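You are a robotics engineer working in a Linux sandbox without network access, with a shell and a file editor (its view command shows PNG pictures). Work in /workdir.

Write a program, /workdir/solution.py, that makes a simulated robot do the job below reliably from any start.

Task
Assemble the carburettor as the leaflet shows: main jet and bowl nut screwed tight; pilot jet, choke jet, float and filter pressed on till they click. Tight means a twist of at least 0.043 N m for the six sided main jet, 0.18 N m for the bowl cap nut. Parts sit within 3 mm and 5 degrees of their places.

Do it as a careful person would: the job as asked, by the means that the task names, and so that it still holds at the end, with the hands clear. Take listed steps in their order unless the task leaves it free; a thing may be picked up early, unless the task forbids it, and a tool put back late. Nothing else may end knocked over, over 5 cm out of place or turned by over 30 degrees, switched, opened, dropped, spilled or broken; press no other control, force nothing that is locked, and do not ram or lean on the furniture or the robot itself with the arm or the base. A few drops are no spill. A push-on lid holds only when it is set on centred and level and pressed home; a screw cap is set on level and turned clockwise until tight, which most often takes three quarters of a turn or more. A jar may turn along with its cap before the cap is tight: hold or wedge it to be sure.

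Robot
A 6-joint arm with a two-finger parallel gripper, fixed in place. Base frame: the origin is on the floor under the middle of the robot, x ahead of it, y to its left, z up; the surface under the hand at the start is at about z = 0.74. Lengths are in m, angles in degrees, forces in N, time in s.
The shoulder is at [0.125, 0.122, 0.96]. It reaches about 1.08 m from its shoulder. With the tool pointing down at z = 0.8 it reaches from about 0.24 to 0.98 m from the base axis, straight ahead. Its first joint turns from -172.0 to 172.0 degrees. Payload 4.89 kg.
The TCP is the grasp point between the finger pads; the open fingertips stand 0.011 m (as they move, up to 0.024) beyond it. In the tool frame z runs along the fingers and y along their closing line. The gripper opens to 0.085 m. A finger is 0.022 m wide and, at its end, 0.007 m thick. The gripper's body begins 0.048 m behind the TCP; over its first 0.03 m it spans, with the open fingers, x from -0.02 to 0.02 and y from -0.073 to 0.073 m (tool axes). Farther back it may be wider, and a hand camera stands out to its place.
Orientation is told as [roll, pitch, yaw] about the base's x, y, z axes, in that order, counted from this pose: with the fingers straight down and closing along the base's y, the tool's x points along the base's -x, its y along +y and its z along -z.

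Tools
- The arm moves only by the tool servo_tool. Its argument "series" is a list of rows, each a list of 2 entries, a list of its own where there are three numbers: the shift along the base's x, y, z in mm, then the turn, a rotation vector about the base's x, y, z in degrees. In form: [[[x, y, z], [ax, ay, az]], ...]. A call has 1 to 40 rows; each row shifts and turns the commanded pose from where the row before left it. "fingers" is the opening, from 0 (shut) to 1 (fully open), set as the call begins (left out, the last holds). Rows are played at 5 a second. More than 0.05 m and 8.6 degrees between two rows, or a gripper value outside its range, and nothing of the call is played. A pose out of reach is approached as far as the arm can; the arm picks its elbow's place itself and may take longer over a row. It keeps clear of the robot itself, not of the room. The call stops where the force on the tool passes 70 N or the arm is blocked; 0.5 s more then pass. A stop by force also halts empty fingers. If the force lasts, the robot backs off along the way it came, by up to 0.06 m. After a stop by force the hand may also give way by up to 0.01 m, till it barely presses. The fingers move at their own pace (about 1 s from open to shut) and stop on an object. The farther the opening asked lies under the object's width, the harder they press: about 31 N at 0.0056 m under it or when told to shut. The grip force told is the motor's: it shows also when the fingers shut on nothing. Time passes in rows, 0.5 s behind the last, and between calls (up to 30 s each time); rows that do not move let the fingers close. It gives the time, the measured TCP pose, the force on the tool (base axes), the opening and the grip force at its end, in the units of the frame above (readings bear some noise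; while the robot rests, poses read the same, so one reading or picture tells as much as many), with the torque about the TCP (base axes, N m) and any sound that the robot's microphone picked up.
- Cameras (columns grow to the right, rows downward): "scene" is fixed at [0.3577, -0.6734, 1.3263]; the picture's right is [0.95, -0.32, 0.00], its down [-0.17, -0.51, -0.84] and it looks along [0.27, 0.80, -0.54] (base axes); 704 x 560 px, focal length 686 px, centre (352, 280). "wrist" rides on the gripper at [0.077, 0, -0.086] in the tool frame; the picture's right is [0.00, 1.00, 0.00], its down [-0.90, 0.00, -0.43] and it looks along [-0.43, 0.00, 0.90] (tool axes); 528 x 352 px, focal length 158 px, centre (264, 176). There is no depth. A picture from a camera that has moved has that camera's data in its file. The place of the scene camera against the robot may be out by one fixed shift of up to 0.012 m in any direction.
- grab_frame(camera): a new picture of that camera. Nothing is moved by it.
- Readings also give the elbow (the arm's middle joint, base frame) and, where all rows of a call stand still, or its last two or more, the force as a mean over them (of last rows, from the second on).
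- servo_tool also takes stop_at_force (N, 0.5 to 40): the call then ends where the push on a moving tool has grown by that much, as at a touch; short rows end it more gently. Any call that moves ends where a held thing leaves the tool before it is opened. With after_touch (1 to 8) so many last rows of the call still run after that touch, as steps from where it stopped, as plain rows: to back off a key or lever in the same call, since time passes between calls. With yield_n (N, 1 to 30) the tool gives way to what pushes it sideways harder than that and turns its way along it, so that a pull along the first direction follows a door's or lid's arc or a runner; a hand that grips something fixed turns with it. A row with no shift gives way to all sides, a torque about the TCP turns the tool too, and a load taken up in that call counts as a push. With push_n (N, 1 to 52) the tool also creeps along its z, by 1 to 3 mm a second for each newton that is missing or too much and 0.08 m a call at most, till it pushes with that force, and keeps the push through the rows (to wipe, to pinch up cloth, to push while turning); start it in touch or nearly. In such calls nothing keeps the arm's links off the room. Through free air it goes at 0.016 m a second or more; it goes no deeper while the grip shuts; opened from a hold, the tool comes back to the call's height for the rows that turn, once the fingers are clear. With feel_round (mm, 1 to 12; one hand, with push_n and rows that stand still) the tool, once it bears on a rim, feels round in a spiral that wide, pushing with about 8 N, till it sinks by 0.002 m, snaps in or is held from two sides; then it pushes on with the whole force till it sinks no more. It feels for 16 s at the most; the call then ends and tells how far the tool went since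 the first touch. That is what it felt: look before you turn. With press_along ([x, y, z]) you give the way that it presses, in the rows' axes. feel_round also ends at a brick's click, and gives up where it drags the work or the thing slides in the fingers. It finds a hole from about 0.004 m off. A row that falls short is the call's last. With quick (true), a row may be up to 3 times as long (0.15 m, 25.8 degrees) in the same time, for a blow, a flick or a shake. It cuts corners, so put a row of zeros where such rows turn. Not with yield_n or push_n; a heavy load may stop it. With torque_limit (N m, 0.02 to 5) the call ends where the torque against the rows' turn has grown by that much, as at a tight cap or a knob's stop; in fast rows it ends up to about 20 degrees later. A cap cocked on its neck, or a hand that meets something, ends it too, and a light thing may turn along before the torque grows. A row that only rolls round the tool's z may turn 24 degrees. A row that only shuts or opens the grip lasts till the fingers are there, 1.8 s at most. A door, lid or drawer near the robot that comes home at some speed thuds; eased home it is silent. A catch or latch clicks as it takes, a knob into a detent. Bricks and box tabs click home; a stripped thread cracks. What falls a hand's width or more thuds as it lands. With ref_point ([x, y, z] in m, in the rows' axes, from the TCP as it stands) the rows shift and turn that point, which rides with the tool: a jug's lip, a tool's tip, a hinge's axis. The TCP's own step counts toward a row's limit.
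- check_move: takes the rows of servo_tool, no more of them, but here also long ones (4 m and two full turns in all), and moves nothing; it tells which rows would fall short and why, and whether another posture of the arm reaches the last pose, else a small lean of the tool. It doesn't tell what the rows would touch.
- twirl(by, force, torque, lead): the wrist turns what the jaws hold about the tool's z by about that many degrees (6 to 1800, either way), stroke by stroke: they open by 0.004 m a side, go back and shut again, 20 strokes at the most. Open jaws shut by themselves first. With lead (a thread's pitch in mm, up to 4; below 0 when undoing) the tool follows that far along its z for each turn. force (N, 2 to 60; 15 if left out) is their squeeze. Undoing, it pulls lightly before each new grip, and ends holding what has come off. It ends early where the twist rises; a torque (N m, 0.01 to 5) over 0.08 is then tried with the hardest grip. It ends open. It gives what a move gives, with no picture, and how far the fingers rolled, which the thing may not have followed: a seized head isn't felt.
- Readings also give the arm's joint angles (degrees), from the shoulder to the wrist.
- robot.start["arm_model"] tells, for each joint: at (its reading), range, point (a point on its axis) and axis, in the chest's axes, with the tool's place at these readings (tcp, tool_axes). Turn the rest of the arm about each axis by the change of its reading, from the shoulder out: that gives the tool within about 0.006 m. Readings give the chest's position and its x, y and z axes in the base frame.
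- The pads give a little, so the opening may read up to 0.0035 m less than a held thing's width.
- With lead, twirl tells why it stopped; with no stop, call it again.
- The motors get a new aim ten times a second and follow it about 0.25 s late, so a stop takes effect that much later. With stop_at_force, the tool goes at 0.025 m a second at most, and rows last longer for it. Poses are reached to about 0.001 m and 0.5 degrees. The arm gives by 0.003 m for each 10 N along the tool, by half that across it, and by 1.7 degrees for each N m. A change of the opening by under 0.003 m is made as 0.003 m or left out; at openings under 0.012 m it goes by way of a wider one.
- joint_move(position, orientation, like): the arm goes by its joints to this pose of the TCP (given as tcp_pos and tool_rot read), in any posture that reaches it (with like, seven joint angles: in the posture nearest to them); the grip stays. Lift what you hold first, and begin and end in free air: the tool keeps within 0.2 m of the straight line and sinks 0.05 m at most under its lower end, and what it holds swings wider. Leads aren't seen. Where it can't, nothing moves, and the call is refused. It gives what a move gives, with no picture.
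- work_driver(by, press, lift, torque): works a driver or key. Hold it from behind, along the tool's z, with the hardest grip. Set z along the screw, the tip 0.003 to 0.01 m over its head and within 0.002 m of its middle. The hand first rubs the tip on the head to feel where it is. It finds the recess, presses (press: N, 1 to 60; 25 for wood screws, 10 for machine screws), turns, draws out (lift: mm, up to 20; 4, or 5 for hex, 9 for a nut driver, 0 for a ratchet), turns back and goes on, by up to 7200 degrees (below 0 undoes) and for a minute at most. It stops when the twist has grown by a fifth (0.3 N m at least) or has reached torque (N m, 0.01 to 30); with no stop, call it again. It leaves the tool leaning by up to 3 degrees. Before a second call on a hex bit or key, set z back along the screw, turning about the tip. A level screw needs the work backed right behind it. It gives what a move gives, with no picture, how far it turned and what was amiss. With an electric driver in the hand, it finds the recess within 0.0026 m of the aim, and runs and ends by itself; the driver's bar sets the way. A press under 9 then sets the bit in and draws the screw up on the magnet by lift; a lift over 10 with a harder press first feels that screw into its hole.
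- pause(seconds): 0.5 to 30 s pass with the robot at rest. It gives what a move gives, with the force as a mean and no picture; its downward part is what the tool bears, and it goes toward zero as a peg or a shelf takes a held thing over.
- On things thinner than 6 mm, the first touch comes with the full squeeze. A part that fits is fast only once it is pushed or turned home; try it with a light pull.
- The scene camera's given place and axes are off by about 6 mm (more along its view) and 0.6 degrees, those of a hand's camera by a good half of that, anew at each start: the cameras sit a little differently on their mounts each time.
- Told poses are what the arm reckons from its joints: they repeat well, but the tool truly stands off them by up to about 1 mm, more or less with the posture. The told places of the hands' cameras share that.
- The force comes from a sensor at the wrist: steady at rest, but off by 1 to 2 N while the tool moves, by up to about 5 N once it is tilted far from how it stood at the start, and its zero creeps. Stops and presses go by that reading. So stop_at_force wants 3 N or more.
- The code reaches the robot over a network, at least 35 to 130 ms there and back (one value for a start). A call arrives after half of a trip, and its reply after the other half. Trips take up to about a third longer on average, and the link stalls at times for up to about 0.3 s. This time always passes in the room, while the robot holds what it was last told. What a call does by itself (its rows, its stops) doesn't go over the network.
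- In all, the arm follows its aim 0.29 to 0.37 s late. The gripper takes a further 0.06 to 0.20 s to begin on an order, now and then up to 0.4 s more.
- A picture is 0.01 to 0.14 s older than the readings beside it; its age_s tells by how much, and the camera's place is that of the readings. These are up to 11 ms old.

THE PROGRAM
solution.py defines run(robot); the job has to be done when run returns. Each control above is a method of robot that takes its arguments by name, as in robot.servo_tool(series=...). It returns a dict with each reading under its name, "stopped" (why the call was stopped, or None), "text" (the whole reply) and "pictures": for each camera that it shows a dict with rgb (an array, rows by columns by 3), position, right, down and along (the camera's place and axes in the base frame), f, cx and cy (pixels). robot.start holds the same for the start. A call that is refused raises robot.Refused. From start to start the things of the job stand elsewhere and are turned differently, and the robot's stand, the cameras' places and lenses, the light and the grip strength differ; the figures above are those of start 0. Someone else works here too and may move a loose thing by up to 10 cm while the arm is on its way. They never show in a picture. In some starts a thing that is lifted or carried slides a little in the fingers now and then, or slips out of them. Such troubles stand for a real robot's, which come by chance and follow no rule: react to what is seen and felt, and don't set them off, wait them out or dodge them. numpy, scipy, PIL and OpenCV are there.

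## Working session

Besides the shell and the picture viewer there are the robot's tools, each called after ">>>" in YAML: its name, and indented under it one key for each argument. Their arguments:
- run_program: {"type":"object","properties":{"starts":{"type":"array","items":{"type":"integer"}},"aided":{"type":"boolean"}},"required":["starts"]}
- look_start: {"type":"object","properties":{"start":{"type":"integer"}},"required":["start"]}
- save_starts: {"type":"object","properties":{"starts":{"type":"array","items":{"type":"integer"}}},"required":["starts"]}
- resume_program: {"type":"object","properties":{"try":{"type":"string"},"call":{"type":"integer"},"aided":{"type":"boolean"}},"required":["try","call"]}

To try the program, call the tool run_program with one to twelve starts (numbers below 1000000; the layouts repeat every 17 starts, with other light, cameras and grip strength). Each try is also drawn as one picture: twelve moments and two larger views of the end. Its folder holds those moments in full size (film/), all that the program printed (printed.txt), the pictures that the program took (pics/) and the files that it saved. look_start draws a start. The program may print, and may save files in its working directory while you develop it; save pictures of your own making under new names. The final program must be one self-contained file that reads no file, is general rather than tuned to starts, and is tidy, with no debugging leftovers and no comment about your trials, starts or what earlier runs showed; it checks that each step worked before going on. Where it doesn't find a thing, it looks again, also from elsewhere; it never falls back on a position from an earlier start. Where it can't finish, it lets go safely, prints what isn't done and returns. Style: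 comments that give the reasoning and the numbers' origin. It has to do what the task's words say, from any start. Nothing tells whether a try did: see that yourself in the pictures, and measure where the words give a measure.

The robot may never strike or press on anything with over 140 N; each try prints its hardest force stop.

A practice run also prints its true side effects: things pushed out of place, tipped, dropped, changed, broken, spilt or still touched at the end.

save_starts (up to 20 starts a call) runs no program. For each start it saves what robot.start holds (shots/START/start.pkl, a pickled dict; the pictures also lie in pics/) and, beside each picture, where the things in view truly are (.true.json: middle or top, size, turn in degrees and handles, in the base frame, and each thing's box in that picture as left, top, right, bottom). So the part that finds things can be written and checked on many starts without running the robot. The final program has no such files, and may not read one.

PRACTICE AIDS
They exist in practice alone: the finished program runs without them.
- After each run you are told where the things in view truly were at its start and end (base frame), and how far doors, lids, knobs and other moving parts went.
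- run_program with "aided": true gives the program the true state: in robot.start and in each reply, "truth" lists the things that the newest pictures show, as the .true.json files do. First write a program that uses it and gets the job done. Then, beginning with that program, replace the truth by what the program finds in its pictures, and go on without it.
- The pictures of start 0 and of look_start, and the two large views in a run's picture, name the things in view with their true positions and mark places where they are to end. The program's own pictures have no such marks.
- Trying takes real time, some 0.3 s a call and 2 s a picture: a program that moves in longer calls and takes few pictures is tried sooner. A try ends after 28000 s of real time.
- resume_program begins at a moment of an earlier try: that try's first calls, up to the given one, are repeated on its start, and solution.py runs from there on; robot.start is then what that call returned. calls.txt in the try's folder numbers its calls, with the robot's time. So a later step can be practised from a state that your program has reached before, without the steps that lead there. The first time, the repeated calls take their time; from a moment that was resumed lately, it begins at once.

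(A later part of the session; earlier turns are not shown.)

```bash
cd /workdir && cat src/g_world.py src/h_plan.py src/j_dev.py; cat build.sh dev/lg.sh
```

```text
# ---------------------------------------------------------------------------
# Looking round and getting about.
# ---------------------------------------------------------------------------

TABLE = 740.0      # as told; measured anew from the body
CONVINCING = 0.36  # a thing that is there has a likeness of 0.4 to 0.8, anything else under 0.3
CLEAR = 40.0       # the hand passes over all loose things, of which the tallest is the tube (32 mm)
BOARDS = ('fuse block', 'jet block', 'peg block', 'ribbed board')
ALIKE = ('pilot jet', 'main jet')


def aimed(target, yaw, lean, distance):
    """The tool pose whose camera has the target in the middle of its picture, from this distance."""
    camera, along = np.array([77.0, 0, -86]), np.array([-0.43, 0, 0.9])
    return shift(*target) @ turn(z=yaw) @ turn(y=lean) @ DOWN @ shift(*-camera - distance * along)


class World:
    """Where the things are believed to be, and the looks and moves that keep that up to date."""

    def __init__(self, arm):
        self.arm, self.camera = arm, Camera()
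        self.table, self.bench = TABLE, None
        self.poses = {}
        self.fitted = set()
        self.leads, self.misses = {}, []

    @property
    def body(self):
        return self.poses['body']

    def others(self, *without):
        return [(SHAPES[name], pose) for name, pose in self.poses.items() if name not in without]

    def room(self, *without):
        return Room(self.arm, self.table, {name: T for name, T in self.poses.items() if name not in without})

    def foot(self, name, pose=None):
        """The point of the table under a thing's middle."""
        return np.r_[apply(self.poses[name] if pose is None else pose, SHAPES[name].middle)[:2], self.table]

    def free_spots(self, name, near):
        """Points of the bench round the body with room for a part, the roomiest and nearest first."""
        x, y = np.mgrid[-200:61:20, -320:321:20]
        spots = apply(self.body, np.c_[x.ravel(), y.ravel(), np.zeros(x.size)])
        clutter = np.vstack([apply(T, SKINS[n])[:, :2] for n, T in self.poses.items() if n != name])
        gap = np.minimum(cKDTree(clutter).query(spots[:, :2])[0], inside(self.bench[1], spots) - 25)
        gap -= SHAPES[name].radius
        merit, found = np.minimum(gap, 50) - 0.04 * norm(spots - near), []
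        for k in np.argsort(-merit):
            if gap[k] > 8 and all(norm(spots[k] - spot) > 45 for spot in found):
                found.append(spots[k])
        return found[:6]

    def look(self):
        picture = self.arm.robot.grab_frame(camera='wrist')['pictures']['wrist']
        return View(picture, self.camera, (self.arm.pose, self.arm.width))

    def travel(self, goal, load=None):
        """Up, across and down to the goal, no higher than it takes to keep 8 mm from everything.

        Nearer than that, the hand goes slowly and stops at a touch.
        """
        arm, room = self.arm, Room(self.arm, self.table + CLEAR - 12, self.poses)
        opening = arm.opening, arm.width
        above = next((T for T in (raised(goal, z) for z in range(0, 200, 8)) if room(T, opening, load) >= 8), goal)
        middle = shift(*(arm.aim[:3, 3] + goal[:3, 3]) / 2) @ turn(z=heading(goal[:3, 3])) @ DOWN
        for stops in ((arm.aim, above), (arm.aim, middle, above)):
            for height in self.table + np.array([0, 60, 90, 130, 170, 220, 280, 340]):
                way = [raised(T, max(height - T[2, 3], 0)) for T in stops]
                poses = way[:1] + [T for A, B in zip(way, way[1:]) for T in arm.between(A, B, 15)]
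                if all(room(T, opening, load) >= 8 for T in poses[::-1]):
                    # The arm lags behind its aim, so it rests for two rows at each corner, lest that be cut.
                    corners = [T for T in way if min(norm((T - U)[:3, 3]) for U in (arm.aim, above)) > 1]
                    if (arm.move(*[T for T in corners for _ in range(3)], above, rest=2)
                            or above[2, 3] > goal[2, 3] and arm.lower(goal[2, 3], 6, 5)):
                        raise Trouble('the hand met something on its way')
                    return
        raise Trouble('there is no free way for the hand')

    def look_from(self, poses):
        """Pictures from those of the poses that leave room, raised if need be."""
        views, room = [], self.room()
        self.arm.opening = FULL_OPENING
        for pose in poses:
            for T in (raised(pose, height) for height in (0, 30, 70)):
                if room(T, FULL_OPENING) >= 10:
                    self.travel(T)
                    views.append(self.look())
                    break
        return views

    def find_body(self):
        """Finds the body, the leaflets, and how the wrist camera truly sits."""
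        def best(view, centre, reach):
            # The body looks much the same from behind, but it is set up to face the robot.
            found = [(score, T) for score, T in find([view], 'body', centre, reach) if T[:2, 0] @ T[:2, 3] > 0]
            return found[0][1] if found and found[0][0] > 0.25 else None

        def overview(T):
            # At 320 mm the fingertips pass over the leaflets, which are 265 mm tall.
            high = raised(self.arm.aim, max(self.table + 320 - self.arm.aim[2, 3], 0))
            self.arm.move(high, T @ shift(z=320) @ DOWN, rest=2)
            return self.look()

        def guesses():
            yield best(View(self.arm.robot.start['pictures']['scene'], Camera()), np.array([600, 0, TABLE]), 700)
            for swing in (0, -40, 40, -80, 80):
                place = turn(z=swing) @ shift(620, 0, TABLE)
                yield best(overview(place), place[:3, 3], 350)

        for guess in guesses():
            view = None if guess is None else overview(guess)
            body = view and best(view, guess[:3, 3], 80)
            if body is not None:
                self.poses = {'body': body}
                self.find_leaflets([view])
                # Views that differ in yaw and lean tell the camera's place apart from the body's.
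                views = self.look_from(body @ aimed((0, 0, 85), yaw, lean, 190) for yaw, lean in
                                       ((-90, 0), (-60, -25), (0, 20), (0, -20), (60, -25), (90, 0)))
                body = refine(views, SHAPES['body'], body, (4, 4, 1, 0, 0, 2), (10, 6, 3, 2, 1), calibrate=True)
                body = refine(views, SHAPES['body'], body, (2, 2, 2, 0, 0, 1), (1, 0, 0, 0), calibrate=True)
                if len(views) > 3 and likeness(views, SHAPES['body'], body) > CONVINCING:
                    self.poses['body'], self.table = body, body[2, 3]
                    return [view] + views
                self.camera.correction = np.eye(4)
        raise Trouble('the carburettor body was not found')

    def find_leaflets(self, views):
        poses = sorted(find_leaflets(views, self.body), key=lambda T: norm((T - self.body)[:3, 3]))
        self.poses.update(zip(('leaflet', 'other leaflet'), poses))

    def sweep(self, yaw=0):
        """Pictures of the whole bench from about 240 mm up: 1.5 mm a pixel, which shows the needle."""
        front = [shift(-100, y, 165) @ turn(z=yaw) for y in (300, 100, -100, -300)]
        back = [shift(60, y, 160) @ turn(y=-15) @ turn(z=yaw) for y in (-300, -100, 100, 300)]
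        return self.look_from(self.body @ T @ DOWN for T in front + back)

    def survey(self):
        """Finds all things, the large ones first, as they hide and mimic the small ones."""
        close = self.find_body()
        wide = self.sweep()
        self.find_leaflets(wide + close[:1])
        self.bench = find_bench(wide + close[:1], self.body)
        self.take_stock(wide + close, ('fuse block', 'jet block', 'bowl', 'peg block', 'gasket', 'ribbed board',
                                       'float', 'filter', 'washer', 'nut', 'choke jet', 'tube', *ALIKE, 'needle'), 1)
        missing = [name for name in PARTS if name not in self.poses]
        if missing:
            self.take_stock(self.sweep(70), missing)
        # The jet block's rib hardly shows, but the washer lies on it.
        if 'jet block' in self.poses and 'washer' in self.poses:
            if apply(inv(self.poses['jet block']), self.foot('washer'))[0] < 0:
                self.poses['jet block'] = self.poses['jet block'] @ turn(z=180)

    def take_stock(self, views, names, rests=None, centre=None, reach=480):
        """Looks for these things in the views. Notes the likeliest pose of each, and other leads."""
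        centre = self.body[:3, 3] if centre is None else centre
        alike = {}
        for name in names:
            # The gasket lies over its board without hiding it, and tells where that is.
            under_gasket = name == 'ribbed board' and 'gasket' in self.poses
            others = self.others(*names[names.index(name):], *alike, *['gasket'] * under_gasket)
            found = find(views, name, centre, reach, others, self.bench, 10, rests)
            if under_gasket:
                pose = raised(self.poses['gasket'], -14)
                found.insert(0, (likeness(best_views(views, pose[:3, 3], others), SHAPES[name], pose) or 0, pose))
            self.leads[name] = []
            for score, pose in found:
                point = self.foot(name, pose)
                if score > 0.28 and all(norm(point - lead) > 10 for lead in self.leads[name]):
                    self.leads[name].append(point)
            found = [candidate for candidate in found if candidate[0] > CONVINCING]
            if name in ALIKE and set(ALIKE) <= set(names):
                alike[name] = found
                if len(alike) == 2:
                    self.share_out(alike)
                    alike = {}
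            elif found:
                self.poses[name] = found[0][1]

    def share_out(self, found):
        """The two brass jets look alike: each gets the place that suits the pair best."""
        (one, ones), (other, others) = found.items()
        pairs = [(a + b, A, B) for a, A in ones + [(0, None)] for b, B in others + [(0, None)]
                 if A is None or B is None or norm(self.foot(one, A) - self.foot(other, B)) > 8]
        _, A, B = max(pairs, key=lambda pair: pair[0])
        self.poses.update({name: T for name, T in ((one, A), (other, B)) if T is not None})

    def look_at(self, target, distances, clear=lambda eye: True):
        """Two pictures of a point, from as near as there is room and from different sides."""
        room, views = self.room(), []
        for _ in range(2):
            swing, roll = self.arm.posture(self.arm.aim)[:2]
            rolls = sorted(range(-150, 151, 30), key=lambda r: abs(r - np.clip(roll, -100, 100)))
            for T in (aimed(target, swing - r, lean, distance)
                      for distance in distances for lean in (0, -15, 15) for r in rolls):
                eye = apply(T, (77, 0, -86))
                if (all(norm(eye - view.eye) > 0.5 * distances[0] for view in views)
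                        and room.from_above(T, FULL_OPENING, 10) >= 10 and clear(eye)):
                    views += self.look_from([T])
                    break
        return views

    def look_closely(self, point, name, distances=(150, 185, 230, 290)):
        """Pictures of the place on the table where a thing is thought to be, unhidden if that can be."""
        target, others = point + (0, 0, BLOTS[name][2]), self.others(name)
        rim = target + rod(min(SHAPES[name].radius, 20), 0, 0, sides=6)[:6]
        for share in (0.1, 0.6, 1.1):
            views = self.look_at(target, distances, lambda eye: hidden(rim, eye, others).mean() < share)
            if views:
                break
        return views

    def recognise(self, name, point):
        """Looks closely whether the part is at this place. Returns the views if it is."""
        views = self.look_closely(point, name)
        reach = SHAPES[name].radius + 12
        rivals = [n for n in ALIKE if n != name and n not in self.fitted] if name in ALIKE else []
        rivals_here = [n for n in rivals if n in self.poses and norm(self.foot(n) - point) < 7]
        others = self.others(name, *rivals_here)
        found = find(views, name, point, reach, others, self.bench, 3) if views else []
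        log('  see', name, [round(float(f[0]), 2) for f in found[:4]])  # DEV
        score, pose = polish(views, name, *found[0], others) if found else (0, None)
        if score < CONVINCING:
            return None
        for rival in rivals:
            better = find(views, rival, self.foot(name, pose), 6, self.others(name, rival), self.bench, 1)
            log('  rival', [round(float(f[0]), 2) for f in better[:2]])  # DEV
            if better and better[0][0] > score + 0.02:
                self.poses[rival] = better[0][1]
                return None
        self.poses[name] = pose
        return views

    def locate(self, name, last_seen=None):
        """Finds a part for grasping: where it was, else round there, else anywhere on the bench."""
        if last_seen is None and name in self.poses:
            last_seen = self.foot(name)
        for stage in range(6):
            if stage in (1, 2) and last_seen is not None:
                views = self.look_closely(last_seen, name, (220, 290) if stage == 1 else (290, 350))
                self.take_stock(views, [name], None, last_seen, 130 * stage)
            elif stage > 2:
                self.take_stock(self.sweep(70 * (stage - 4)), [name])
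            leads = [self.foot(name)] if name in self.poses else []
            leads += [p for p in self.leads.pop(name, [])[:3] if all(norm(p - lead) > 10 for lead in leads)]
            for point in leads:
                self.poses.pop(name, None)
                # Where the fingers have twice shut on nothing, something else looks like it.
                if sum(norm(point - miss) < 5 for miss in self.misses) < 2:
                    views = self.recognise(name, point)
                    if views:
                        self.check_neighbours(views, name)
                        return views
        raise Trouble('it was not found on the bench')

    def check_neighbours(self, views, name):
        """Someone may have moved a thing: those that these views show to be gone are looked for anew."""
        for other in [n for n in self.poses if n in PARTS + BOARDS and n != name and n not in self.fitted]:
            shape, pose, point = SHAPES[other], self.poses[other], self.foot(other)
            near = [view for view in best_views(views, point + (0, 0, 10), self.others(other))
                    if view.lookup(view.open, apply(pose, shape.corners)).all()]
            if near and norm(point - self.foot(name)) < 220:
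                if (likeness(near, shape, pose, self.others(other)) or 1) < 0.12:
                    log('  gone?', other)  # DEV
                    self.take_stock(views + self.look_closely(point, other, (250, 320)), [other], None, point, 130)


# ---------------------------------------------------------------------------
# How each part is held and where it goes.
# ---------------------------------------------------------------------------

def grasps(width, z, x=0.0, tilt=0.0, along=0.0, spin=0.0):
    """A grasp with the camera on either side, as (tool pose in the part's frame, width).

    The fingers close along the part's y, after a spin about its axis. They come from its top,
    or tilted from there toward its x. The point `along` mm from the middle of the pads' tip
    edge is at (x, z) of the part.
    """
    G = turn(z=spin) @ shift(x, 0, z) @ turn(y=tilt) @ shift(-along, 0, fingertip(width)) @ DOWN
    return [(G, width), (G @ turn(z=180), width)]


def lying_grasps(width, z, depth):
    """Grasps of a lying part round the point z of its axis, reaching `depth` below the axis.

    They take it in the corner of the pads, with the hand tilted, so that the same tilt the
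    other way stands it upright.
    """
    found = []
    for tilt in (45, 38, 52, 32, 62):
        slope = np.tan(np.radians(tilt))
        found += grasps(width, z + np.clip(depth * (slope - 1 / slope) / 2, -4, 4), -depth, tilt, -11)
    return found


def pinches(name, pose):
    """Grasps from all sides that only serve to lay a part elsewhere, as (drawback, grasp, width).

    Pinched askew, the part turns in the fingers, so grasps square to it have the least drawback.
    """
    skin = apply(pose, SKINS[name])
    middle, low = apply(pose, SHAPES[name].middle), skin[:, 2].min()
    lying = abs(pose[2, 2]) < 0.5
    axis = heading(pose[:3, 2] if lying else pose[:3, 0])
    for yaw in range(0, 360, 15):
        frame = shift(*middle[:2], low) @ turn(z=axis + yaw)
        x, y, z = apply(inv(frame), skin).T
        askew = abs(wrap(yaw, 90)) / 45 + 0.3 * (abs(wrap(yaw, 180)) > 45) if lying or name in SAME_AFTER else 0
        for along in np.array([0, -0.5, 0.5, -1, 1]) * (7 + 0.3 * x.max()):
            covered = y[np.abs(x - along) < 11]
            width, tips = np.ptp(covered), 0.6 + 0.2 * max(z.max() - 10, 0)
            for tilt in (0, -25, 25) if width < FULL_OPENING - 10 else ():
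                lowest = tips + 11 * abs(np.sin(np.radians(tilt)))
                G = inv(pose) @ frame @ shift(along, covered.min() + width / 2, lowest) @ grasps(width, 0, tilt=tilt)[0][0]
                if not tilt or along * tilt <= 0 and abs(along) > 3:
                    yield askew + 0.06 * abs(along) + 0.01 * abs(tilt), G, width


class Fit(NamedTuple):
    """A part's place in the body's frame and how to get it there. Heights count from the seat."""
    seat: np.ndarray  # its pose when it's home
    turn: int         # the step in which it may be turned about its axis there (360: one way only)
    entry: float      # from this height on it can touch the body
    inside: float     # at this height it's surely past the rim
    release: float    # the hand takes it at least this deep
    push: float       # the force that takes it past the rim (N)
    grasps: list


FITS = {
    'choke jet': Fit(shift(-21, -13, 84.5), 15, 8.5, 4.8, 3.2, 10, lying_grasps(9.8, 15, 4.4)),
    'pilot jet': Fit(shift(-21, 13, 84.5), 15, 8.2, 4.8, 3.2, 10, lying_grasps(7.8, 15, 3.4)),
    'needle': Fit(shift(16, 0, 83.3), 15, 8.7, 6.2, 4.7, 3.5,
                  grasps(5, 10, along=-5) + grasps(5, 10, along=-7.5) + lying_grasps(5, 12.5, 2.1)),
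    'tube': Fit(shift(0, 0, 92.4), 15, 25.6, 14, 10, 3.5, grasps(11, 26) + lying_grasps(11, 29, 5)),
    'main jet': Fit(shift(0, 0, 120.1), 15, 4.7, 4.2, 2.6, 5, lying_grasps(10.3, 9.5, 4)),
    'float': Fit(shift(6.9, 0, 88.2) @ turn(z=-90), 360, 6, 2.4, 0, 6, grasps(46, 4, 1, spin=90)),
    'gasket': Fit(shift(0, 0, 80) @ turn(z=90), 180, 4, 1.8, 1, 3,
                  grasps(68, -3) + grasps(60.2, -3, spin=90) + grasps(68, 0) + grasps(60.2, 0, spin=90)),
    'bowl': Fit(shift(0, 0, 81.5) @ turn(z=90), 180, 52, 1.2, 0, 8,
                grasps(58.2, 12, spin=90) + grasps(66.4, 12) + grasps(58.2, 20, spin=90) + grasps(66.4, 20)),
    'washer': Fit(shift(0, 0, 112.5), 15, 21, 4.6, 3.2, 3.5, grasps(24.2, -3) + grasps(24.2, 0)),
    'nut': Fit(shift(0, 0, 114), 15, 19, 5.5, 0, 6, grasps(22, 6, spin=90) + grasps(22, 12, spin=90)
               + grasps(25.4, 17, -9, 45, -11) + grasps(25.4, 6, -9, 135, 11)),
    'filter': Fit(shift(26.1, -50.5, 73.8), 15, 11.7, 5, 0, 10, lying_grasps(22, 29, 9.5)),
}
# Width across the flats, height of the fingertips over the part's lower end, how much higher it stands
# when it's put on, the squeeze (N), the twist (N m: 1.4 times the least that is asked) and the pitch.
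THREADS = {'main jet': (9, 6.3, 2.4, 20, 0.06, 0.8), 'nut': (22, 6, 3.8, 25, 0.25, 1.0)}


def turns(step):
    return [turn(z=angle) for angle in range(0, 360, step)]


def usable(T):
    """The fingers close level, and the hand leans less than the 63 degrees at which it meets the table."""
    return abs(T[2, 1]) < 0.2 and -T[2, 2] > 0.45


def ways_to_pick(name, pose, G, width, room):
    """[(room, part pose, opening), ...] for a grasp, the best first. The poses differ by the part's symmetry."""
    ways = []
    for P in (pose @ S for S in turns(SAME_AFTER.get(name, 15))):
        T = P @ G
        if usable(T):
            for spare in (10, 6):
                # The fingers want 1.5 mm beside the part, which counts as room too.
                least = min(room.from_above(T, (width, width + spare), 0.5, table=False), spare / 2 - 0.5)
                ways.append((least - 0.003 * abs(room.arm.posture(T)[1]), P, width + spare))
                if least > 2.5:
                    break
    return sorted(ways, key=lambda way: -way[0])


def ways_to_fit(name, body, G, width, room):
    """[(room, seat pose, height over the seat at which to let go), ...] for a grasp, the best first."""
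    fit, ways = FITS[name], []
    for S in (body @ fit.seat @ S for S in turns(fit.turn)):
        T = S @ G
        if usable(T):
            for height in sorted({0, fit.release / 2, fit.release}):
                least = min(room.from_above(raised(T, height), (width, width + 5), -1), 4)
                ways.append((least - 0.004 * abs(room.arm.posture(T)[1]) - 0.3 * height / fit.inside, S, height))
                if least > 1.5 or least < -8:
                    break
    return sorted(ways, key=lambda way: -way[0])


class Planner:
    """Chooses among a part's grasps by the room that the hand has where it lies and at its seat."""

    EASY = 1.0   # mm of room that are worth no detour

    def __init__(self, name, body, room):
        self.name, self.body, self.room = name, body, room
        self.fittings = {}

    def own_picks(self, pose):
        return [(min(least, 2.5), G, width, P, opening) for G, width in FITS[self.name].grasps
                for least, P, opening in ways_to_pick(self.name, pose, G, width, self.room)[:1] if least > 0]

    def picks(self, pose):
        """The best few ways to pick the part up, each as (grasp, width, part pose, opening)."""
        ways = self.own_picks(pose)
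        for drawback, G, width in pinches(self.name, pose) if self.name not in ('gasket', 'washer') else ():
            for spare in (10, 6, 4):
                least = min(self.room.from_above(pose @ G, (width, width + spare), -0.5, table=False), spare / 2 - 0.5)
                if least > -0.5:
                    ways.append((min(least, 2.6) - drawback, G, width, pose, width + spare))
        return [way[1:] for way in sorted(ways, key=lambda way: -way[0])[:10]]

    def direct(self, pose):
        """(room, grasp's number, pick, seat, height to let go) for the best way from the pose to the seat, or None."""
        plans = []
        for k, (G, width) in enumerate(FITS[self.name].grasps):
            picks = ways_to_pick(self.name, pose, G, width, self.room)
            if picks and picks[0][0] > 0:
                if k not in self.fittings:
                    self.fittings[k] = ways_to_fit(self.name, self.body, G, width, self.room)
                for room, seat, height in self.fittings[k][:1]:
                    # At the seat all is known to half a millimetre, and a graze only ends the push early.
                    if room > -1.5:
                        plans.append((min(picks[0][0], room + 3), k, (G, width, *picks[0][1:]), seat, height))
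            if plans and plans[-1][0] > 1.9:
                break
        return max(plans, key=lambda plan: plan[0] - 0.05 * plan[1], default=None)


DEV = {}  # DEV
TRUE_NAMES = {'needle': 'float needle', 'tube': 'emulsion tube', 'gasket': 'bowl gasket', 'bowl': 'drilled float bowl', 'washer': 'fibre washer', 'main jet': 'six sided main jet', 'float': 'twin float', 'nut': 'bowl cap nut', 'filter': 'fuel filter'}  # DEV
def _show(a):  # DEV
    if isinstance(a, np.ndarray) and a.shape == (4, 4): return '<%s|%s>' % (_show(a[:3, 3]), _show(rotvec(a)))  # DEV
    if isinstance(a, np.ndarray): return ','.join('%.1f' % x for x in a.ravel())  # DEV
    if isinstance(a, (float, np.floating)): return '%.2f' % a  # DEV
    if isinstance(a, str) and a.startswith('stopped in'): return a.split(':')[1][:22]  # DEV
    return str(a)  # DEV
def log(*a):  # DEV
    if 'job' in DEV: open('log.txt', 'a').write('%4.0f p%d ' % (DEV['job'].arm.reply['time'], DEV.get('pics', 0)) + ' '.join(map(_show, a)) + '\n')  # DEV
def _told(self, name, pose=None):  # DEV
    pose = self.poses[name] if pose is None else pose  # DEV
    tr = DEV.get('truth') or []  # DEV
    for t in tr['things'] if isinstance(tr, dict) else tr:  # DEV
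        if t['name'] == TRUE_NAMES.get(name, name): return 'TRUE ' + _show(np.array(t['centre']) * 1000 - apply(pose, SHAPES[name].middle)) + ' tilt %s' % t['tilt']  # DEV
    return ''  # DEV
World.told = _told  # DEV
def _look(self):  # DEV
    import pickle  # DEV
    r = self.arm.robot.grab_frame(camera='wrist'); DEV['truth'] = r.get('truth'); DEV['pics'] = DEV.get('pics', 0) + 1  # DEV
    job = DEV['job']; p = dict(r['pictures']['wrist']); p['rgb'] = cv2.imencode('.png', np.asarray(p['rgb']))[1]  # DEV
    pickle.dump(dict(pic=p, hand=(self.arm.pose, self.arm.width), held=job.held, poses=self.poses, fitted=self.fitted, corr=self.camera.correction, bench=self.bench, truth=r.get('truth')), open('looks.pkl', 'ab'))  # DEV
    return View(r['pictures']['wrist'], self.camera, (self.arm.pose, self.arm.width))  # DEV
World.look = _look  # DEV
#!/bin/bash
# build.sh [extra files]: concatenates the modules into solution.py
cd /workdir; cat "$@" > solution.py; python3 -c "import ast;ast.parse(open('solution.py').read())"
#!/bin/bash
# lg.sh run regex : compact log
grep -E "$2" /workdir/runs/$1/log.txt | sed -E 's/ the force on the tool/ F/; s/the twist at the wrist rose.*/TQ/; s/body <([^|]*)\|[^>]*>/b\1/; s/np.float64//; s/^ +//; s/-0\.0([,>| ])/0\1/g; s/([<,| ])0\.0([,>| ])/\10\2/g' | cut -c1-${3:-130}
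```

```bash
cd /workdir && cat src/e_vision.py src/f_find.py; ./build.sh src/[a-j]_*.py; wc -l solution.py
```

```text
# ---------------------------------------------------------------------------
# Pictures.
# ---------------------------------------------------------------------------

def ramp(x, a, b):
    return np.clip((x - a) / (b - a), 0, 1)


def colour_maps(rgb):
    """For each colour name, how much each pixel looks like it (0 to 1).

    Hues are taken as ratios, so that shadows don't count. Grey, black and white are
    told from the blue bench by its own colour nearby, which lamps wash out in places.
    """
    r, g, b = cv2.GaussianBlur(rgb.astype(np.float32), (0, 0), 0.6).transpose(2, 0, 1)
    total = r + g + b + 20
    warm, green = (r - b) / total, (g - (r + b) / 2) / total
    bench = (ramp(warm, -0.055, -0.085) * ramp(np.abs(green), 0.05, 0.035) * ramp(total, 80, 140))

    def on_bench(values):
        sums = np.dstack([values * bench, bench])
        small = cv2.resize(sums, None, fx=0.25, fy=0.25, interpolation=cv2.INTER_AREA)
        small = cv2.GaussianBlur(small, (0, 0), 2.5) + 0.02 * small.mean((0, 1)) + 1e-6
        return cv2.resize(small[..., 0] / small[..., 1], rgb.shape[1::-1])

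    other = ramp(warm / np.minimum(on_bench(warm), -0.07), 0.75, 0.45)
    light = total / on_bench(total)
    hue = np.degrees(np.arctan2(green + 0.003, warm + 0.04))
    plain = ramp(np.hypot(warm + 0.02, 1.5 * green), 0.11, 0.07)
    yellow = ramp(warm, -0.01, 0.06) * ramp(hue, 2, 7) * ramp(hue, 65, 45)
    brown = ramp(warm, 0.0, 0.06) * ramp(hue, -17, -12) * ramp(hue, 7, 2)
    glare = ramp(np.minimum(r, b), 215, 245)
    # Polished steel mirrors the bench, so it often shows only as a streak darker or lighter than it.
    streak = ramp(np.abs(np.log(total / (3.1 * cv2.medianBlur((total / 3.1).astype(np.uint8), 15)))), 0.06, 0.2)
    return {'bench': 1 - other,
            'red': ramp(warm, 0.02, 0.1) * ramp(hue, -11, -16),
            'orange': ramp(warm, 0.03, 0.13) * ramp(hue, -20, -14) * ramp(hue, 8, 3) * ramp(light, 0.7, 1.0),
            'wood': brown * ramp(light, 1.4, 1.1),
            'pine': ramp(warm, 0.05, 0.12) * ramp(hue, -6, -1) * ramp(light, 0.8, 1.1),
            'brass': np.maximum(yellow, 0.7 * glare),
            'cream': np.maximum(yellow * ramp(light, 0.5, 0.9), glare),
            'green': ramp(green, 0.03, 0.08) * ramp(hue, 45, 65),
            'grey': other * plain * ramp(light, 0.25, 0.45),
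            'steel': np.maximum(other * plain, streak * np.maximum(1 - other, plain)),
            'white': other * plain * ramp(light, 0.8, 1.1),
            'black': np.maximum(other * plain * ramp(light, 1.0, 0.7), ramp(light, 0.45, 0.3)),
            'any': other}


def fill(canvas, pixels, value):
    hull = cv2.convexHull(np.round(np.clip(pixels, -1e4, 1e4) * 16).astype(np.int32))
    cv2.fillConvexPoly(canvas, hull, value, shift=4)


class Camera:
    """What is learnt of a camera: how it truly sits against its told place."""

    def __init__(self):
        self.correction = np.eye(4)


class View:
    """One picture. `hand` is (tool pose, opening) for the wrist camera, whose view the fingers cut."""

    def __init__(self, picture, camera, hand=None):
        self.camera, self.hand = camera, hand
        self.told = shift(*np.array(picture['position']) * 1000)
        axes = np.column_stack([picture['right'], picture['down'], picture['along']])
        self.told[:3, :3] = Rotation.from_matrix(axes).as_matrix()
        self.f, self.centre = picture['f'], np.array([picture['cx'], picture['cy']]) - 0.5
        self.rgb = np.asarray(picture['rgb'])
        self.size = np.array(self.rgb.shape[1::-1])
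        self.colours = {name: (m * 255).astype(np.uint8) for name, m in colour_maps(self.rgb).items()}
        self.open = np.ones(self.rgb.shape[:2], np.uint8)
        if hand:
            tool, opening = hand
            for limits in hand_boxes(opening)[:8]:
                corners = apply(inv(self.pose) @ tool, box(*limits[:6]))
                corners[:, 2] = np.maximum(corners[:, 2], 5)
                fill(self.open, self.pixels(corners), 0)

    @property
    def pose(self):
        return self.told @ self.camera.correction

    @property
    def eye(self):
        return self.pose[:3, 3]

    def pixels(self, local):
        return self.centre + self.f * local[..., :2] / local[..., 2:]

    def on_plane(self, pixels, z):
        """The points at height z that show at these pixels."""
        rays = np.c_[(pixels - self.centre) / self.f, np.ones(len(pixels))] @ self.pose[:3, :3].T
        return self.eye + rays * (z - self.eye[2]) / np.minimum(rays[:, 2:], -1e-3)

    def lookup(self, image, points):
        """The image's values where the points show; 0 outside the picture and behind the fingers."""
        local = apply(inv(self.pose), points)
        uv = self.pixels(local).round()
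        inside = (local[:, 2] > 20) & (uv >= 0).all(1) & (uv < self.size).all(1)
        u, v = (uv * inside[:, None]).astype(int).T
        return image[v, u] * inside * self.open[v, u]

    def grain(self, point):
        """Millimetres a pixel at this point."""
        ray = point - self.eye
        return np.maximum(ray @ self.pose[:3, 2], 0.4 * norm(ray)) ** 1.5 / norm(ray) ** 0.5 / self.f

    def sees(self, point):
        return bool(self.lookup(self.open, point[None])[0])


def hidden(points, eye, others):
    """Which points are hidden from the eye by one of the other things, [(shape, pose), ...]."""
    out = np.zeros(len(points), bool)
    middle = points.mean(0)
    reach = norm(points - middle).max()
    for shape, pose in others:
        centre = apply(pose, shape.middle)
        along = np.clip((centre - middle) @ (eye - middle) / norm(eye - middle) ** 2, 0, 1)
        if norm(middle + along * (eye - middle) - centre) < reach + shape.radius:
            out |= shape.hides(apply(inv(pose), points), apply(inv(pose), eye))
    return out


class Patch:
    """The piece of a picture round a thing, redrawn as if the camera looked straight at it."""

    HALF = 30   # pixels; the thing's radius takes 22 of them

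    def __init__(self, view, shape, pose, slide=0.0, others=()):
        self.shape, self.eye = shape, view.eye
        self.middle = apply(pose, shape.middle)
        ahead = (self.middle - self.eye) / norm(self.middle - self.eye)
        right = np.cross(view.pose[:3, 1], ahead)
        right /= norm(right)
        self.axes = np.column_stack([right, np.cross(ahead, right), ahead])
        scale = (shape.radius + 1) / 22
        self.f = norm(self.middle - self.eye) / scale
        self.slide = int(slide / scale)
        half = self.HALF + self.slide
        grid = np.dstack([*np.mgrid[-half:half + 1, -half:half + 1][::-1], np.full((2 * half + 1,) * 2, self.f)])
        rays = grid @ self.axes.T
        local = rays @ view.pose[:3, :3]
        local[..., 2] = np.maximum(local[..., 2], 1e-3)
        uv = view.pixels(local).astype(np.float32)
        self.open = cv2.remap(view.open, uv, None, cv2.INTER_NEAREST).astype(np.float32)
        # Only what stands higher than the thing can hide it.
        top = apply(pose, shape.corners)[:, 2].max()
        taller = [(s, p) for s, p in others if apply(p, s.corners)[:, 2].max() > top + 1]
        if taller and top < self.eye[2] - 20:
            few = cv2.resize(rays, (24, 24)).reshape(-1, 3)
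            points = self.eye + few * (top - self.eye[2]) / np.minimum(few[:, 2:], -0.05 * self.f)
            shown = ~hidden(points, self.eye, taller).reshape(24, 24)
            self.open *= cv2.resize(shown.astype(np.float32), self.open.shape) > 0.8
        self.colours = sorted({colour for colour, _ in shape.solids})
        self.maps = [(cv2.remap(view.colours[c], uv, None, cv2.INTER_LINEAR) / np.float32(255) - 0.5) * self.open
                     for c in self.colours]
        # The rim that has to be of another colour lies just outside the picture's blur.
        blur = view.grain(self.middle) / scale
        self.inner, self.outer = (cv2.getStructuringElement(cv2.MORPH_ELLIPSE, (2 * int(r) + 1,) * 2)
                                  for r in (min(0.7 * blur + 0.5, 4), min(max(2 * blur + 1.5, 3), 7)))

    def match(self, pose):
        """Slides the thing's outline over the patch.

        Returns the best fit (1 = right colours inside and none of them round it), the share
        of the thing that shows, and the pose moved to there.
        """
        labels = np.zeros((2 * self.HALF + 1,) * 2, np.uint8)
        T = inv(pose)
        eye = apply(T, self.eye)
        local = (apply(pose, self.shape.corners) - self.eye) @ self.axes
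        uv = self.HALF + self.f * local[:, :2] / np.maximum(local[:, 2:], 1)
        for k in self.shape.back_to_front(eye):
            fill(labels, uv[self.shape.spans[k]], 1 + self.colours.index(self.shape.solids[k][0]))
        body = (labels > 0).astype(np.uint8)
        outside = 1 - cv2.dilate(body, self.inner)
        score, weights = 0.0, 0.0
        for k, colour_map in enumerate(self.maps):
            inside = (labels == k + 1).astype(np.uint8)
            rim = cv2.dilate(inside, self.outer) * outside
            weight = np.sqrt(inside.sum())
            if weight:
                mask = inside / inside.sum() - rim / rim.sum() if rim.any() else 2 * inside / inside.sum()
                score = score + weight * cv2.matchTemplate(colour_map, mask.astype(np.float32), cv2.TM_CCORR)
                weights += weight
        if not weights:
            return 0.0, 0.0, pose
        v, u = np.unravel_index(score.argmax(), score.shape)
        around = cv2.dilate(body, self.outer)
        shown = (self.open[v:v + len(body), u:u + len(body)] * around).sum() / around.sum()
        ray = self.axes @ (u - self.slide, v - self.slide, self.f)
        moved = self.eye + ray * (self.middle[2] - self.eye[2]) / min(ray[2], -1e-3) - self.middle
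        return score[v, u] / weights / max(shown, 0.5), shown, shift(*moved * (self.slide > 0)) @ pose


def find_edges(rgb, pixels, normals, density, reach):
    """For each pixel: how far along its normal the picture's edge lies, and a weight for that.

    The whole outline is first slid, by up to `reach` pixels, to where it meets the most edges;
    each pixel then takes the edge nearest to there, which keeps it off neighbouring edges.
    """
    image = cv2.GaussianBlur(rgb.astype(np.float32), (0, 0), 0.5)
    steps = np.arange(-reach - 3, reach + 3.01, 0.5)
    profile = 0
    for sideways in (-0.7, 0, 0.7):
        start = pixels + sideways * normals[:, ::-1] * (1, -1)
        at = (start[:, None] + steps[:, None] * normals[:, None]).astype(np.float32)
        profile = profile + cv2.remap(image, at, None, cv2.INTER_CUBIC, borderMode=cv2.BORDER_REPLICATE) / 3
    slope = norm(profile[:, 2:] - profile[:, :-2])
    a, b, c = slope[:, :-2], slope[:, 1:-1], slope[:, 2:]
    steps, each = steps[2:-2], np.arange(len(pixels))
    slides = np.mgrid[-reach:reach + 0.1:0.5, -reach:reach + 0.1:0.5].reshape(2, -1).T
    slides = slides[norm(slides) <= reach]
    met = np.sqrt(b)[each, np.round(2 * (slides @ normals.T - steps[0])).astype(int)] @ density
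    common = normals @ slides[(met * (1 - 0.05 * (norm(slides) / max(reach, 1)) ** 2)).argmax()]
    width = 0.8 + 0.15 * reach
    merit = (b >= a) * (b > c) * np.sqrt(b) * np.exp(-0.5 * ((steps - common[:, None]) / width) ** 2)
    best = each, merit.argmax(1)
    a, b, c = a[best], b[best], c[best]
    offset = steps[best[1]] + np.clip(0.25 * (a - c) / np.minimum(a - 2 * b + c, -1e-6), -0.5, 0.5)
    return offset, density * ramp(b, 4, 20) * (merit[best] > 0.1) / (1 + ((offset - common) / (width - 0.45)) ** 2)


def edge_errors(view, camera_pose, shape, pose, reach, others):
    """Edge points of the thing, the picture's offsets from them (px), their weights and gradients."""
    eye = camera_pose[:3, 3]
    index = shape.seen_edges(apply(inv(pose), eye))
    points = apply(pose, shape.points[index])
    keep = view.lookup(cv2.erode(view.open, np.ones((5, 5)), borderValue=0), points) > 0
    if keep.any():
        keep[keep] = ~hidden(points[keep], eye, others)
    if keep.sum() < 6:
        return None
    index, points = index[keep], points[keep]
    local = apply(inv(camera_pose), points)
    uv = view.pixels(local)
    run = view.pixels(local + 0.1 * shape.tangents[index] @ (inv(camera_pose) @ pose)[:3, :3].T) - uv
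    normals = run[:, ::-1] * (1, -1) / np.maximum(norm(run), 1e-6)[:, None]
    # Samples that crowd into one pixel tell no more than one does.
    density = np.minimum(norm(run) * 10 * shape.spacing, 1)
    offset, weight = find_edges(view.rgb, uv, normals, density, reach)
    gradient = np.c_[normals, -(normals * local[:, :2]).sum(1) / local[:, 2]] * view.f / local[:, 2:]
    return points, local, offset, weight, gradient, density


def likeness(views, shape, pose, others=()):
    """How well the pictures show the thing at this pose, from 0 to 1: by its colours, and by
    the share of its edges that are where they should be. Near and whole views count most.
    None where no view shows it."""
    total = weights = 0.0
    for view in views:
        found = edge_errors(view, view.pose, shape, pose, 0, others)
        if found is not None:
            colours, shown, _ = Patch(view, shape, pose, others=others).match(pose)
            weight = max(shown - 0.3, 0) / view.grain(apply(pose, shape.middle)) ** 2
            total += weight * (0.7 * colours + 0.3 * found[3].sum() / found[5].sum())
            weights += weight
    return total / weights if weights > 0 else None


def refine(views, shape, pose, freedom, reaches=(2, 1, 0, 0), others=(), frame=None, calibrate=False):
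    """Moves the thing till its edges lie on those of the pictures (Gauss-Newton).

    `freedom` tells how far it may be off: along and about the axes of `frame` (the base's
    by default), in mm and degrees. Each view may be off by 0.3 mm, as the arm's told poses are.
    With `calibrate`, the place of the views' camera on its mount is fitted too.
    """
    axes = (np.eye(4) if frame is None else frame)[:3, :3]
    spread = np.r_[freedom, np.repeat([4.0, 0.5], 3) if calibrate else np.zeros(6),
                   np.tile(np.repeat([0.3, 0.05], 3), len(views))]
    stiffness = 1 / np.maximum(spread, 1e-4) ** 2
    moved = np.zeros(len(spread))
    for reach in reaches:
        A, b = np.diag(stiffness), -stiffness * moved
        middle = apply(pose, shape.middle)
        for k, view in enumerate(views):
            own = slice(12 + 6 * k, 18 + 6 * k)
            camera_pose = view.pose @ twist(moved[own])
            found = edge_errors(view, camera_pose, shape, pose, reach, others)
            if found is None:
                continue
            points, local, offset, weight, gradient, _ = found
            push = gradient @ camera_pose[:3, :3].T
            J = np.zeros((len(points), len(spread)))
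            J[:, :6] = np.c_[push @ axes, np.radians(np.cross(points - middle, push)) @ axes]
            J[:, 6:12] = J[:, own] = -np.c_[gradient, np.radians(np.cross(local, gradient))]
            weight = weight / 0.5 ** 2
            A += J.T @ (J * weight[:, None])
            b += J.T @ (offset * weight)
        step = np.linalg.solve(A, b)
        moved += step
        pose = shift(*middle + axes @ step[:3]) @ turn(*axes @ step[3:6]) @ shift(*-middle) @ pose
        if calibrate:
            views[0].camera.correction = views[0].camera.correction @ twist(step[6:12])
    return pose


# ---------------------------------------------------------------------------
# Finding things.
# ---------------------------------------------------------------------------

# In the leaflet's order.
PARTS = ('choke jet', 'pilot jet', 'needle', 'tube', 'main jet', 'float', 'gasket', 'bowl', 'washer', 'nut', 'filter')


def resting(name, x=0.0, y=0.0):
    """The thing turned about x and y, with its middle over the origin and its lowest point at z = 0."""
    shape, T = SHAPES[name], turn(x=x, y=y)
    return shift(*-apply(T, shape.middle)[:2], -apply(T, shape.corners)[:, 2].min()) @ T


# The ways that a thing can rest, the usual one first: (turn about x, turn about y, the yaw after
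# which it looks the same again, 0 for a round thing). A lying part has its x up.
LYING = (0, -90, 360)
RESTS = {name: [(resting(name, x, y), period) for x, y, period in ways] for name, ways in {
    'body': [(0, 0, 360)], 'jet block': [(0, 0, 180)], 'ribbed board': [(0, 0, 180)], 'peg block': [(0, 0, 90)],
    'fuse block': [(0, 0, 180)], 'choke jet': [LYING], 'pilot jet': [LYING], 'main jet': [LYING],
    'filter': [LYING], 'needle': [(0, 0, 0), LYING], 'tube': [(0, 0, 0), (0, -85.4, 360)],
    'float': [(0, 0, 360)], 'gasket': [(0, 0, 180)], 'bowl': [(0, 0, 180)],
    'washer': [(0, 0, 0)], 'nut': [(0, 0, 60), LYING, (180, 0, 60)]}.items()}

# The steps in which a part that isn't round looks the same when turned about its axis.
SAME_AFTER = {'main jet': 60, 'nut': 60, 'float': 360, 'gasket': 180, 'bowl': 180}

# The colour that gives a thing away, the radius of that blot, and its height over the table.
BLOTS = {'body': ('red', 55, 6), 'jet block': ('wood', 55, 10), 'ribbed board': ('wood', 30, 10),
         'peg block': ('wood', 25, 10), 'fuse block': ('pine', 55, 16), 'choke jet': ('green', 6, 5),
         'pilot jet': ('brass', 6, 4), 'main jet': ('brass', 6, 5), 'filter': ('cream', 13, 11),
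         'needle': ('steel', 4, 10), 'tube': ('brass', 8, 16), 'float': ('black', 20, 10),
         'gasket': ('orange', 45, 15), 'bowl': ('grey', 32, 20), 'washer': ('red', 14, 18), 'nut': ('brass', 13, 12)}
SET_OUT_AT = {'gasket': [14], 'washer': [17]}


def inside(outline, points):
    """How far the points lie within an outline that is given by its half planes."""
    return -(points[:, :2] @ outline[:, :2].T + outline[:, 2]).max(1)


def plan_of(views, colour, points, others, bench=None):
    """How much of a colour the views show at these points. Where they disagree, it counts less."""
    values, weights = [], []
    for view in views:
        clear = np.ones_like(view.open)
        for shape, pose in others:
            local = apply(inv(view.pose) @ pose, shape.corners)
            local[:, 2] = np.maximum(local[:, 2], 5)
            for (own, _), span in zip(shape.solids, shape.spans):
                # A part with a strong colour still shows where it lies on the red plate or a board.
                if own == colour or own not in ('red', 'wood') or colour in ('steel', 'grey', 'black'):
                    fill(clear, view.pixels(local[span]), 0)
        weight = view.lookup(cv2.erode(clear, np.ones((5, 5))), points) / view.grain(points) ** 2
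        value = view.lookup(view.colours[colour], points) / 255
        if bench is not None:
            table, outline = bench
            behind = view.eye + (points - view.eye) * (view.eye[2] - table) / (view.eye[2] - points[:, 2:])
            weight *= inside(outline, behind) > 5
        values.append(value)
        weights.append(weight)
    values, weights = np.array(values), np.array(weights)
    share = weights / np.maximum(weights.sum(0), 1e-9)
    mean = (share * values).sum(0)
    doubt = np.sqrt((share * (values - mean) ** 2).sum(0))
    return np.maximum(mean - 0.4 * doubt, 0) * (1 - 0.5 * share.max(0) ** 3)


def find_bench(views, body):
    """The bench's height and the half planes of its outline: the rectangle round the largest blue area."""
    x, y = np.mgrid[-400:400:4, -600:600:4]
    points = apply(body, np.c_[x.ravel(), y.ravel(), np.zeros(x.size)])
    blue = plan_of(views, 'bench', points, [(SHAPES['body'], body)]).reshape(x.shape) > 0.45
    labels, _ = ndimage.label(ndimage.binary_opening(blue, iterations=2))
    largest = labels.ravel() == 1 + np.bincount(labels.ravel())[1:].argmax()
    corners = cv2.boxPoints(cv2.minAreaRect(points[largest, :2].astype(np.float32)))
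    return body[2, 3], ConvexHull(corners).equations


def blots(views, name, centre, reach, others, bench, count):
    """The places within reach of the centre (which lies on the table) where the thing's colour stands out."""
    colour, radius, height = BLOTS[name]
    step = max(radius / 4, 1.5)
    n = int(reach / step) + 8
    grid = np.dstack([*np.mgrid[-n:n + 1, -n:n + 1] * step, np.full((2 * n + 1,) * 2, height)])
    points = centre + grid.reshape(-1, 3)
    wanted = norm(grid[..., :2]).ravel() < reach + 2 * radius
    if bench is not None:
        wanted &= inside(bench[1], points) > 0
    for shape, pose in others:
        if shape is SHAPES['leaflet']:
            x, y, _ = apply(inv(pose), points).T
            wanted &= (x < -4) | (np.abs(y) > 225)
    plan = np.zeros(grid.shape[:2])
    plan.flat[wanted] = plan_of(views, colour, points[wanted], others, bench)
    size = radius / step
    merit = cv2.GaussianBlur(plan, (0, 0), 0.55 * size) - cv2.GaussianBlur(plan, (0, 0), 1.5 * size)
    if bench is None:
        # The floor and the furniture have all kinds of colours, but no bench round them.
        blue = plan_of(views, 'bench', points, others).reshape(plan.shape)
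        merit *= ramp(cv2.GaussianBlur(blue, (0, 0), 1.5 * size), 0.03, 0.2)
    merit *= (merit == ndimage.maximum_filter(merit, int(3 * size) + 1)) & (norm(grid[..., :2]) < reach)
    order = np.argsort(-merit.ravel())[:count]
    return points[order[merit.flat[order] > max(0.004, 0.15 * merit.max())]]


def best_views(views, point, others, count=4):
    """The views that show this point, the sharpest first."""
    views = sorted((view for view in views if view.sees(point)), key=lambda view: view.grain(point))
    return [view for view in views if not hidden(point[None], view.eye, others)[0]][:count]


def levels(name, point, table, others, margin):
    """The heights on which a thing within a margin of this point may rest: the table, the red
    plate, boards and their ribs."""
    tops = [(table, -np.inf)]
    for shape, pose in others if name in PARTS else ():
        local = apply(inv(pose), point)[:2]
        for colour, corners in shape.solids if shape is not SHAPES['washer'] else ():
            beyond = np.maximum(corners.min(0)[:2] - local, local - corners.max(0)[:2]).max()
            if colour in ('red', 'wood') and beyond < margin:
                tops.append((table + corners[:, 2].max(), beyond))
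    lowest = max(top for top, beyond in tops if beyond < -margin)
    # The gasket and the washer are set out on ribs, which may not be known yet.
    return {top for top, _ in tops if top >= lowest} | {table + h for h in SET_OUT_AT.get(name, ())}


def find(views, name, centre, reach, others=(), bench=None, count=6, rests=None):
    """Candidates for a thing, [(likeness, pose), ...], the likeliest first."""
    shape, table, found = SHAPES[name], centre[2], []
    for blot in blots(views, name, centre, reach, others, bench, count):
        for level in levels(name, blot, table, others, 0.4 * shape.radius + 5):
            near = best_views(views, np.r_[blot[:2], max(blot[2], level + 4)], others)
            for rest, period in RESTS[name][:rests] if near else ():
                poses = [shift(*blot[:2], level) @ turn(z=yaw) @ rest for yaw in np.arange(0, max(period, 1), 15)]
                patches = [Patch(view, shape, poses[0], 0.8 * shape.radius, others) for view in near[:2]]
                matches = [max((p.match(pose) for p in patches), key=lambda m: m[0] * m[1]) for pose in poses]
                scores = np.array([score * shown for score, shown, _ in matches])
                # The outline tells a hexagon's yaw badly, so its edges are tried from every start.
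                peak = (scores >= np.roll(scores, 1)) & (scores >= np.roll(scores, -1)) | (period == 60)
                slack = round(np.clip(0.2 * shape.radius / near[0].grain(blot), 2, 6))
                for k in np.argsort(-scores * peak)[:min(peak.sum(), 3)]:
                    pose = refine(near, shape, matches[k][2], (4, 4, 0, 0, 0, 10), (slack, 2, 1, 0), others)
                    if level in levels(name, apply(pose, shape.middle), table, others, 0.3 * shape.radius + 1):
                        found.append((likeness(near, shape, pose, others) or 0.0, pose))
    return sorted(found, key=lambda f: -f[0])


def polish(views, name, score, pose, others):
    """Tries the fit from a few other yaws: a frame's inner and outer edges can trap it."""
    shape, found = SHAPES[name], [(score, pose)]
    middle = apply(pose, shape.middle)
    for yaw in (-9, -6, -3, 0, 3, 6, 9) if name in SAME_AFTER or abs(pose[2, 2]) < 0.5 else ():
        start = shift(*middle) @ turn(z=yaw) @ shift(*-middle) @ pose
        start = Patch(views[0], shape, start, 6, others).match(start)[2]
        start = refine(views, shape, start, (3, 3, 0, 0, 0, 4), (2, 1, 0, 0), others)
        found.append((likeness(views, shape, start, others) or 0.0, start))
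    return max(found, key=lambda f: f[0])


def find_leaflets(views, body):
    """Poses of the leaflets behind the body: a 420 mm lower edge, with white behind it and bench before it."""
    step = 3.0
    x, y = np.mgrid[-40:360:step, -1000:600:step]
    points = apply(body, np.c_[x.ravel(), y.ravel(), np.zeros(x.size)])
    white, bench = (plan_of(views, c, points, [(SHAPES['body'], body)]) for c in ('white', 'bench'))
    plan = (white - bench).reshape(x.shape).astype(np.float32)
    dx, dy = np.mgrid[-105:106:step, -240:241:step]
    scores, yaws = [], np.arange(-20.0, 21.0)
    for yaw in yaws:
        u, v = np.tensordot(turn(z=-yaw)[:2, :2], [dx, dy], 1)
        sheet = (u > 0) & (u < 12) & (np.abs(v) < 210)
        around = (u > -12) & (u < 12) & ~sheet
        scores.append(cv2.filter2D(plan, -1, (sheet / sheet.sum() - around / around.sum()).astype(np.float32)))
    scores, found = np.array(scores), []
    while scores.max() > 0.8:
        k, i, j = np.unravel_index(scores.argmax(), scores.shape)
        found.append(body @ shift(x[i, j], y[i, j]) @ turn(z=yaws[k]))
        scores[:, np.abs(y - y[i, j]) < 420] = 0
    return found
1782 solution.py
```

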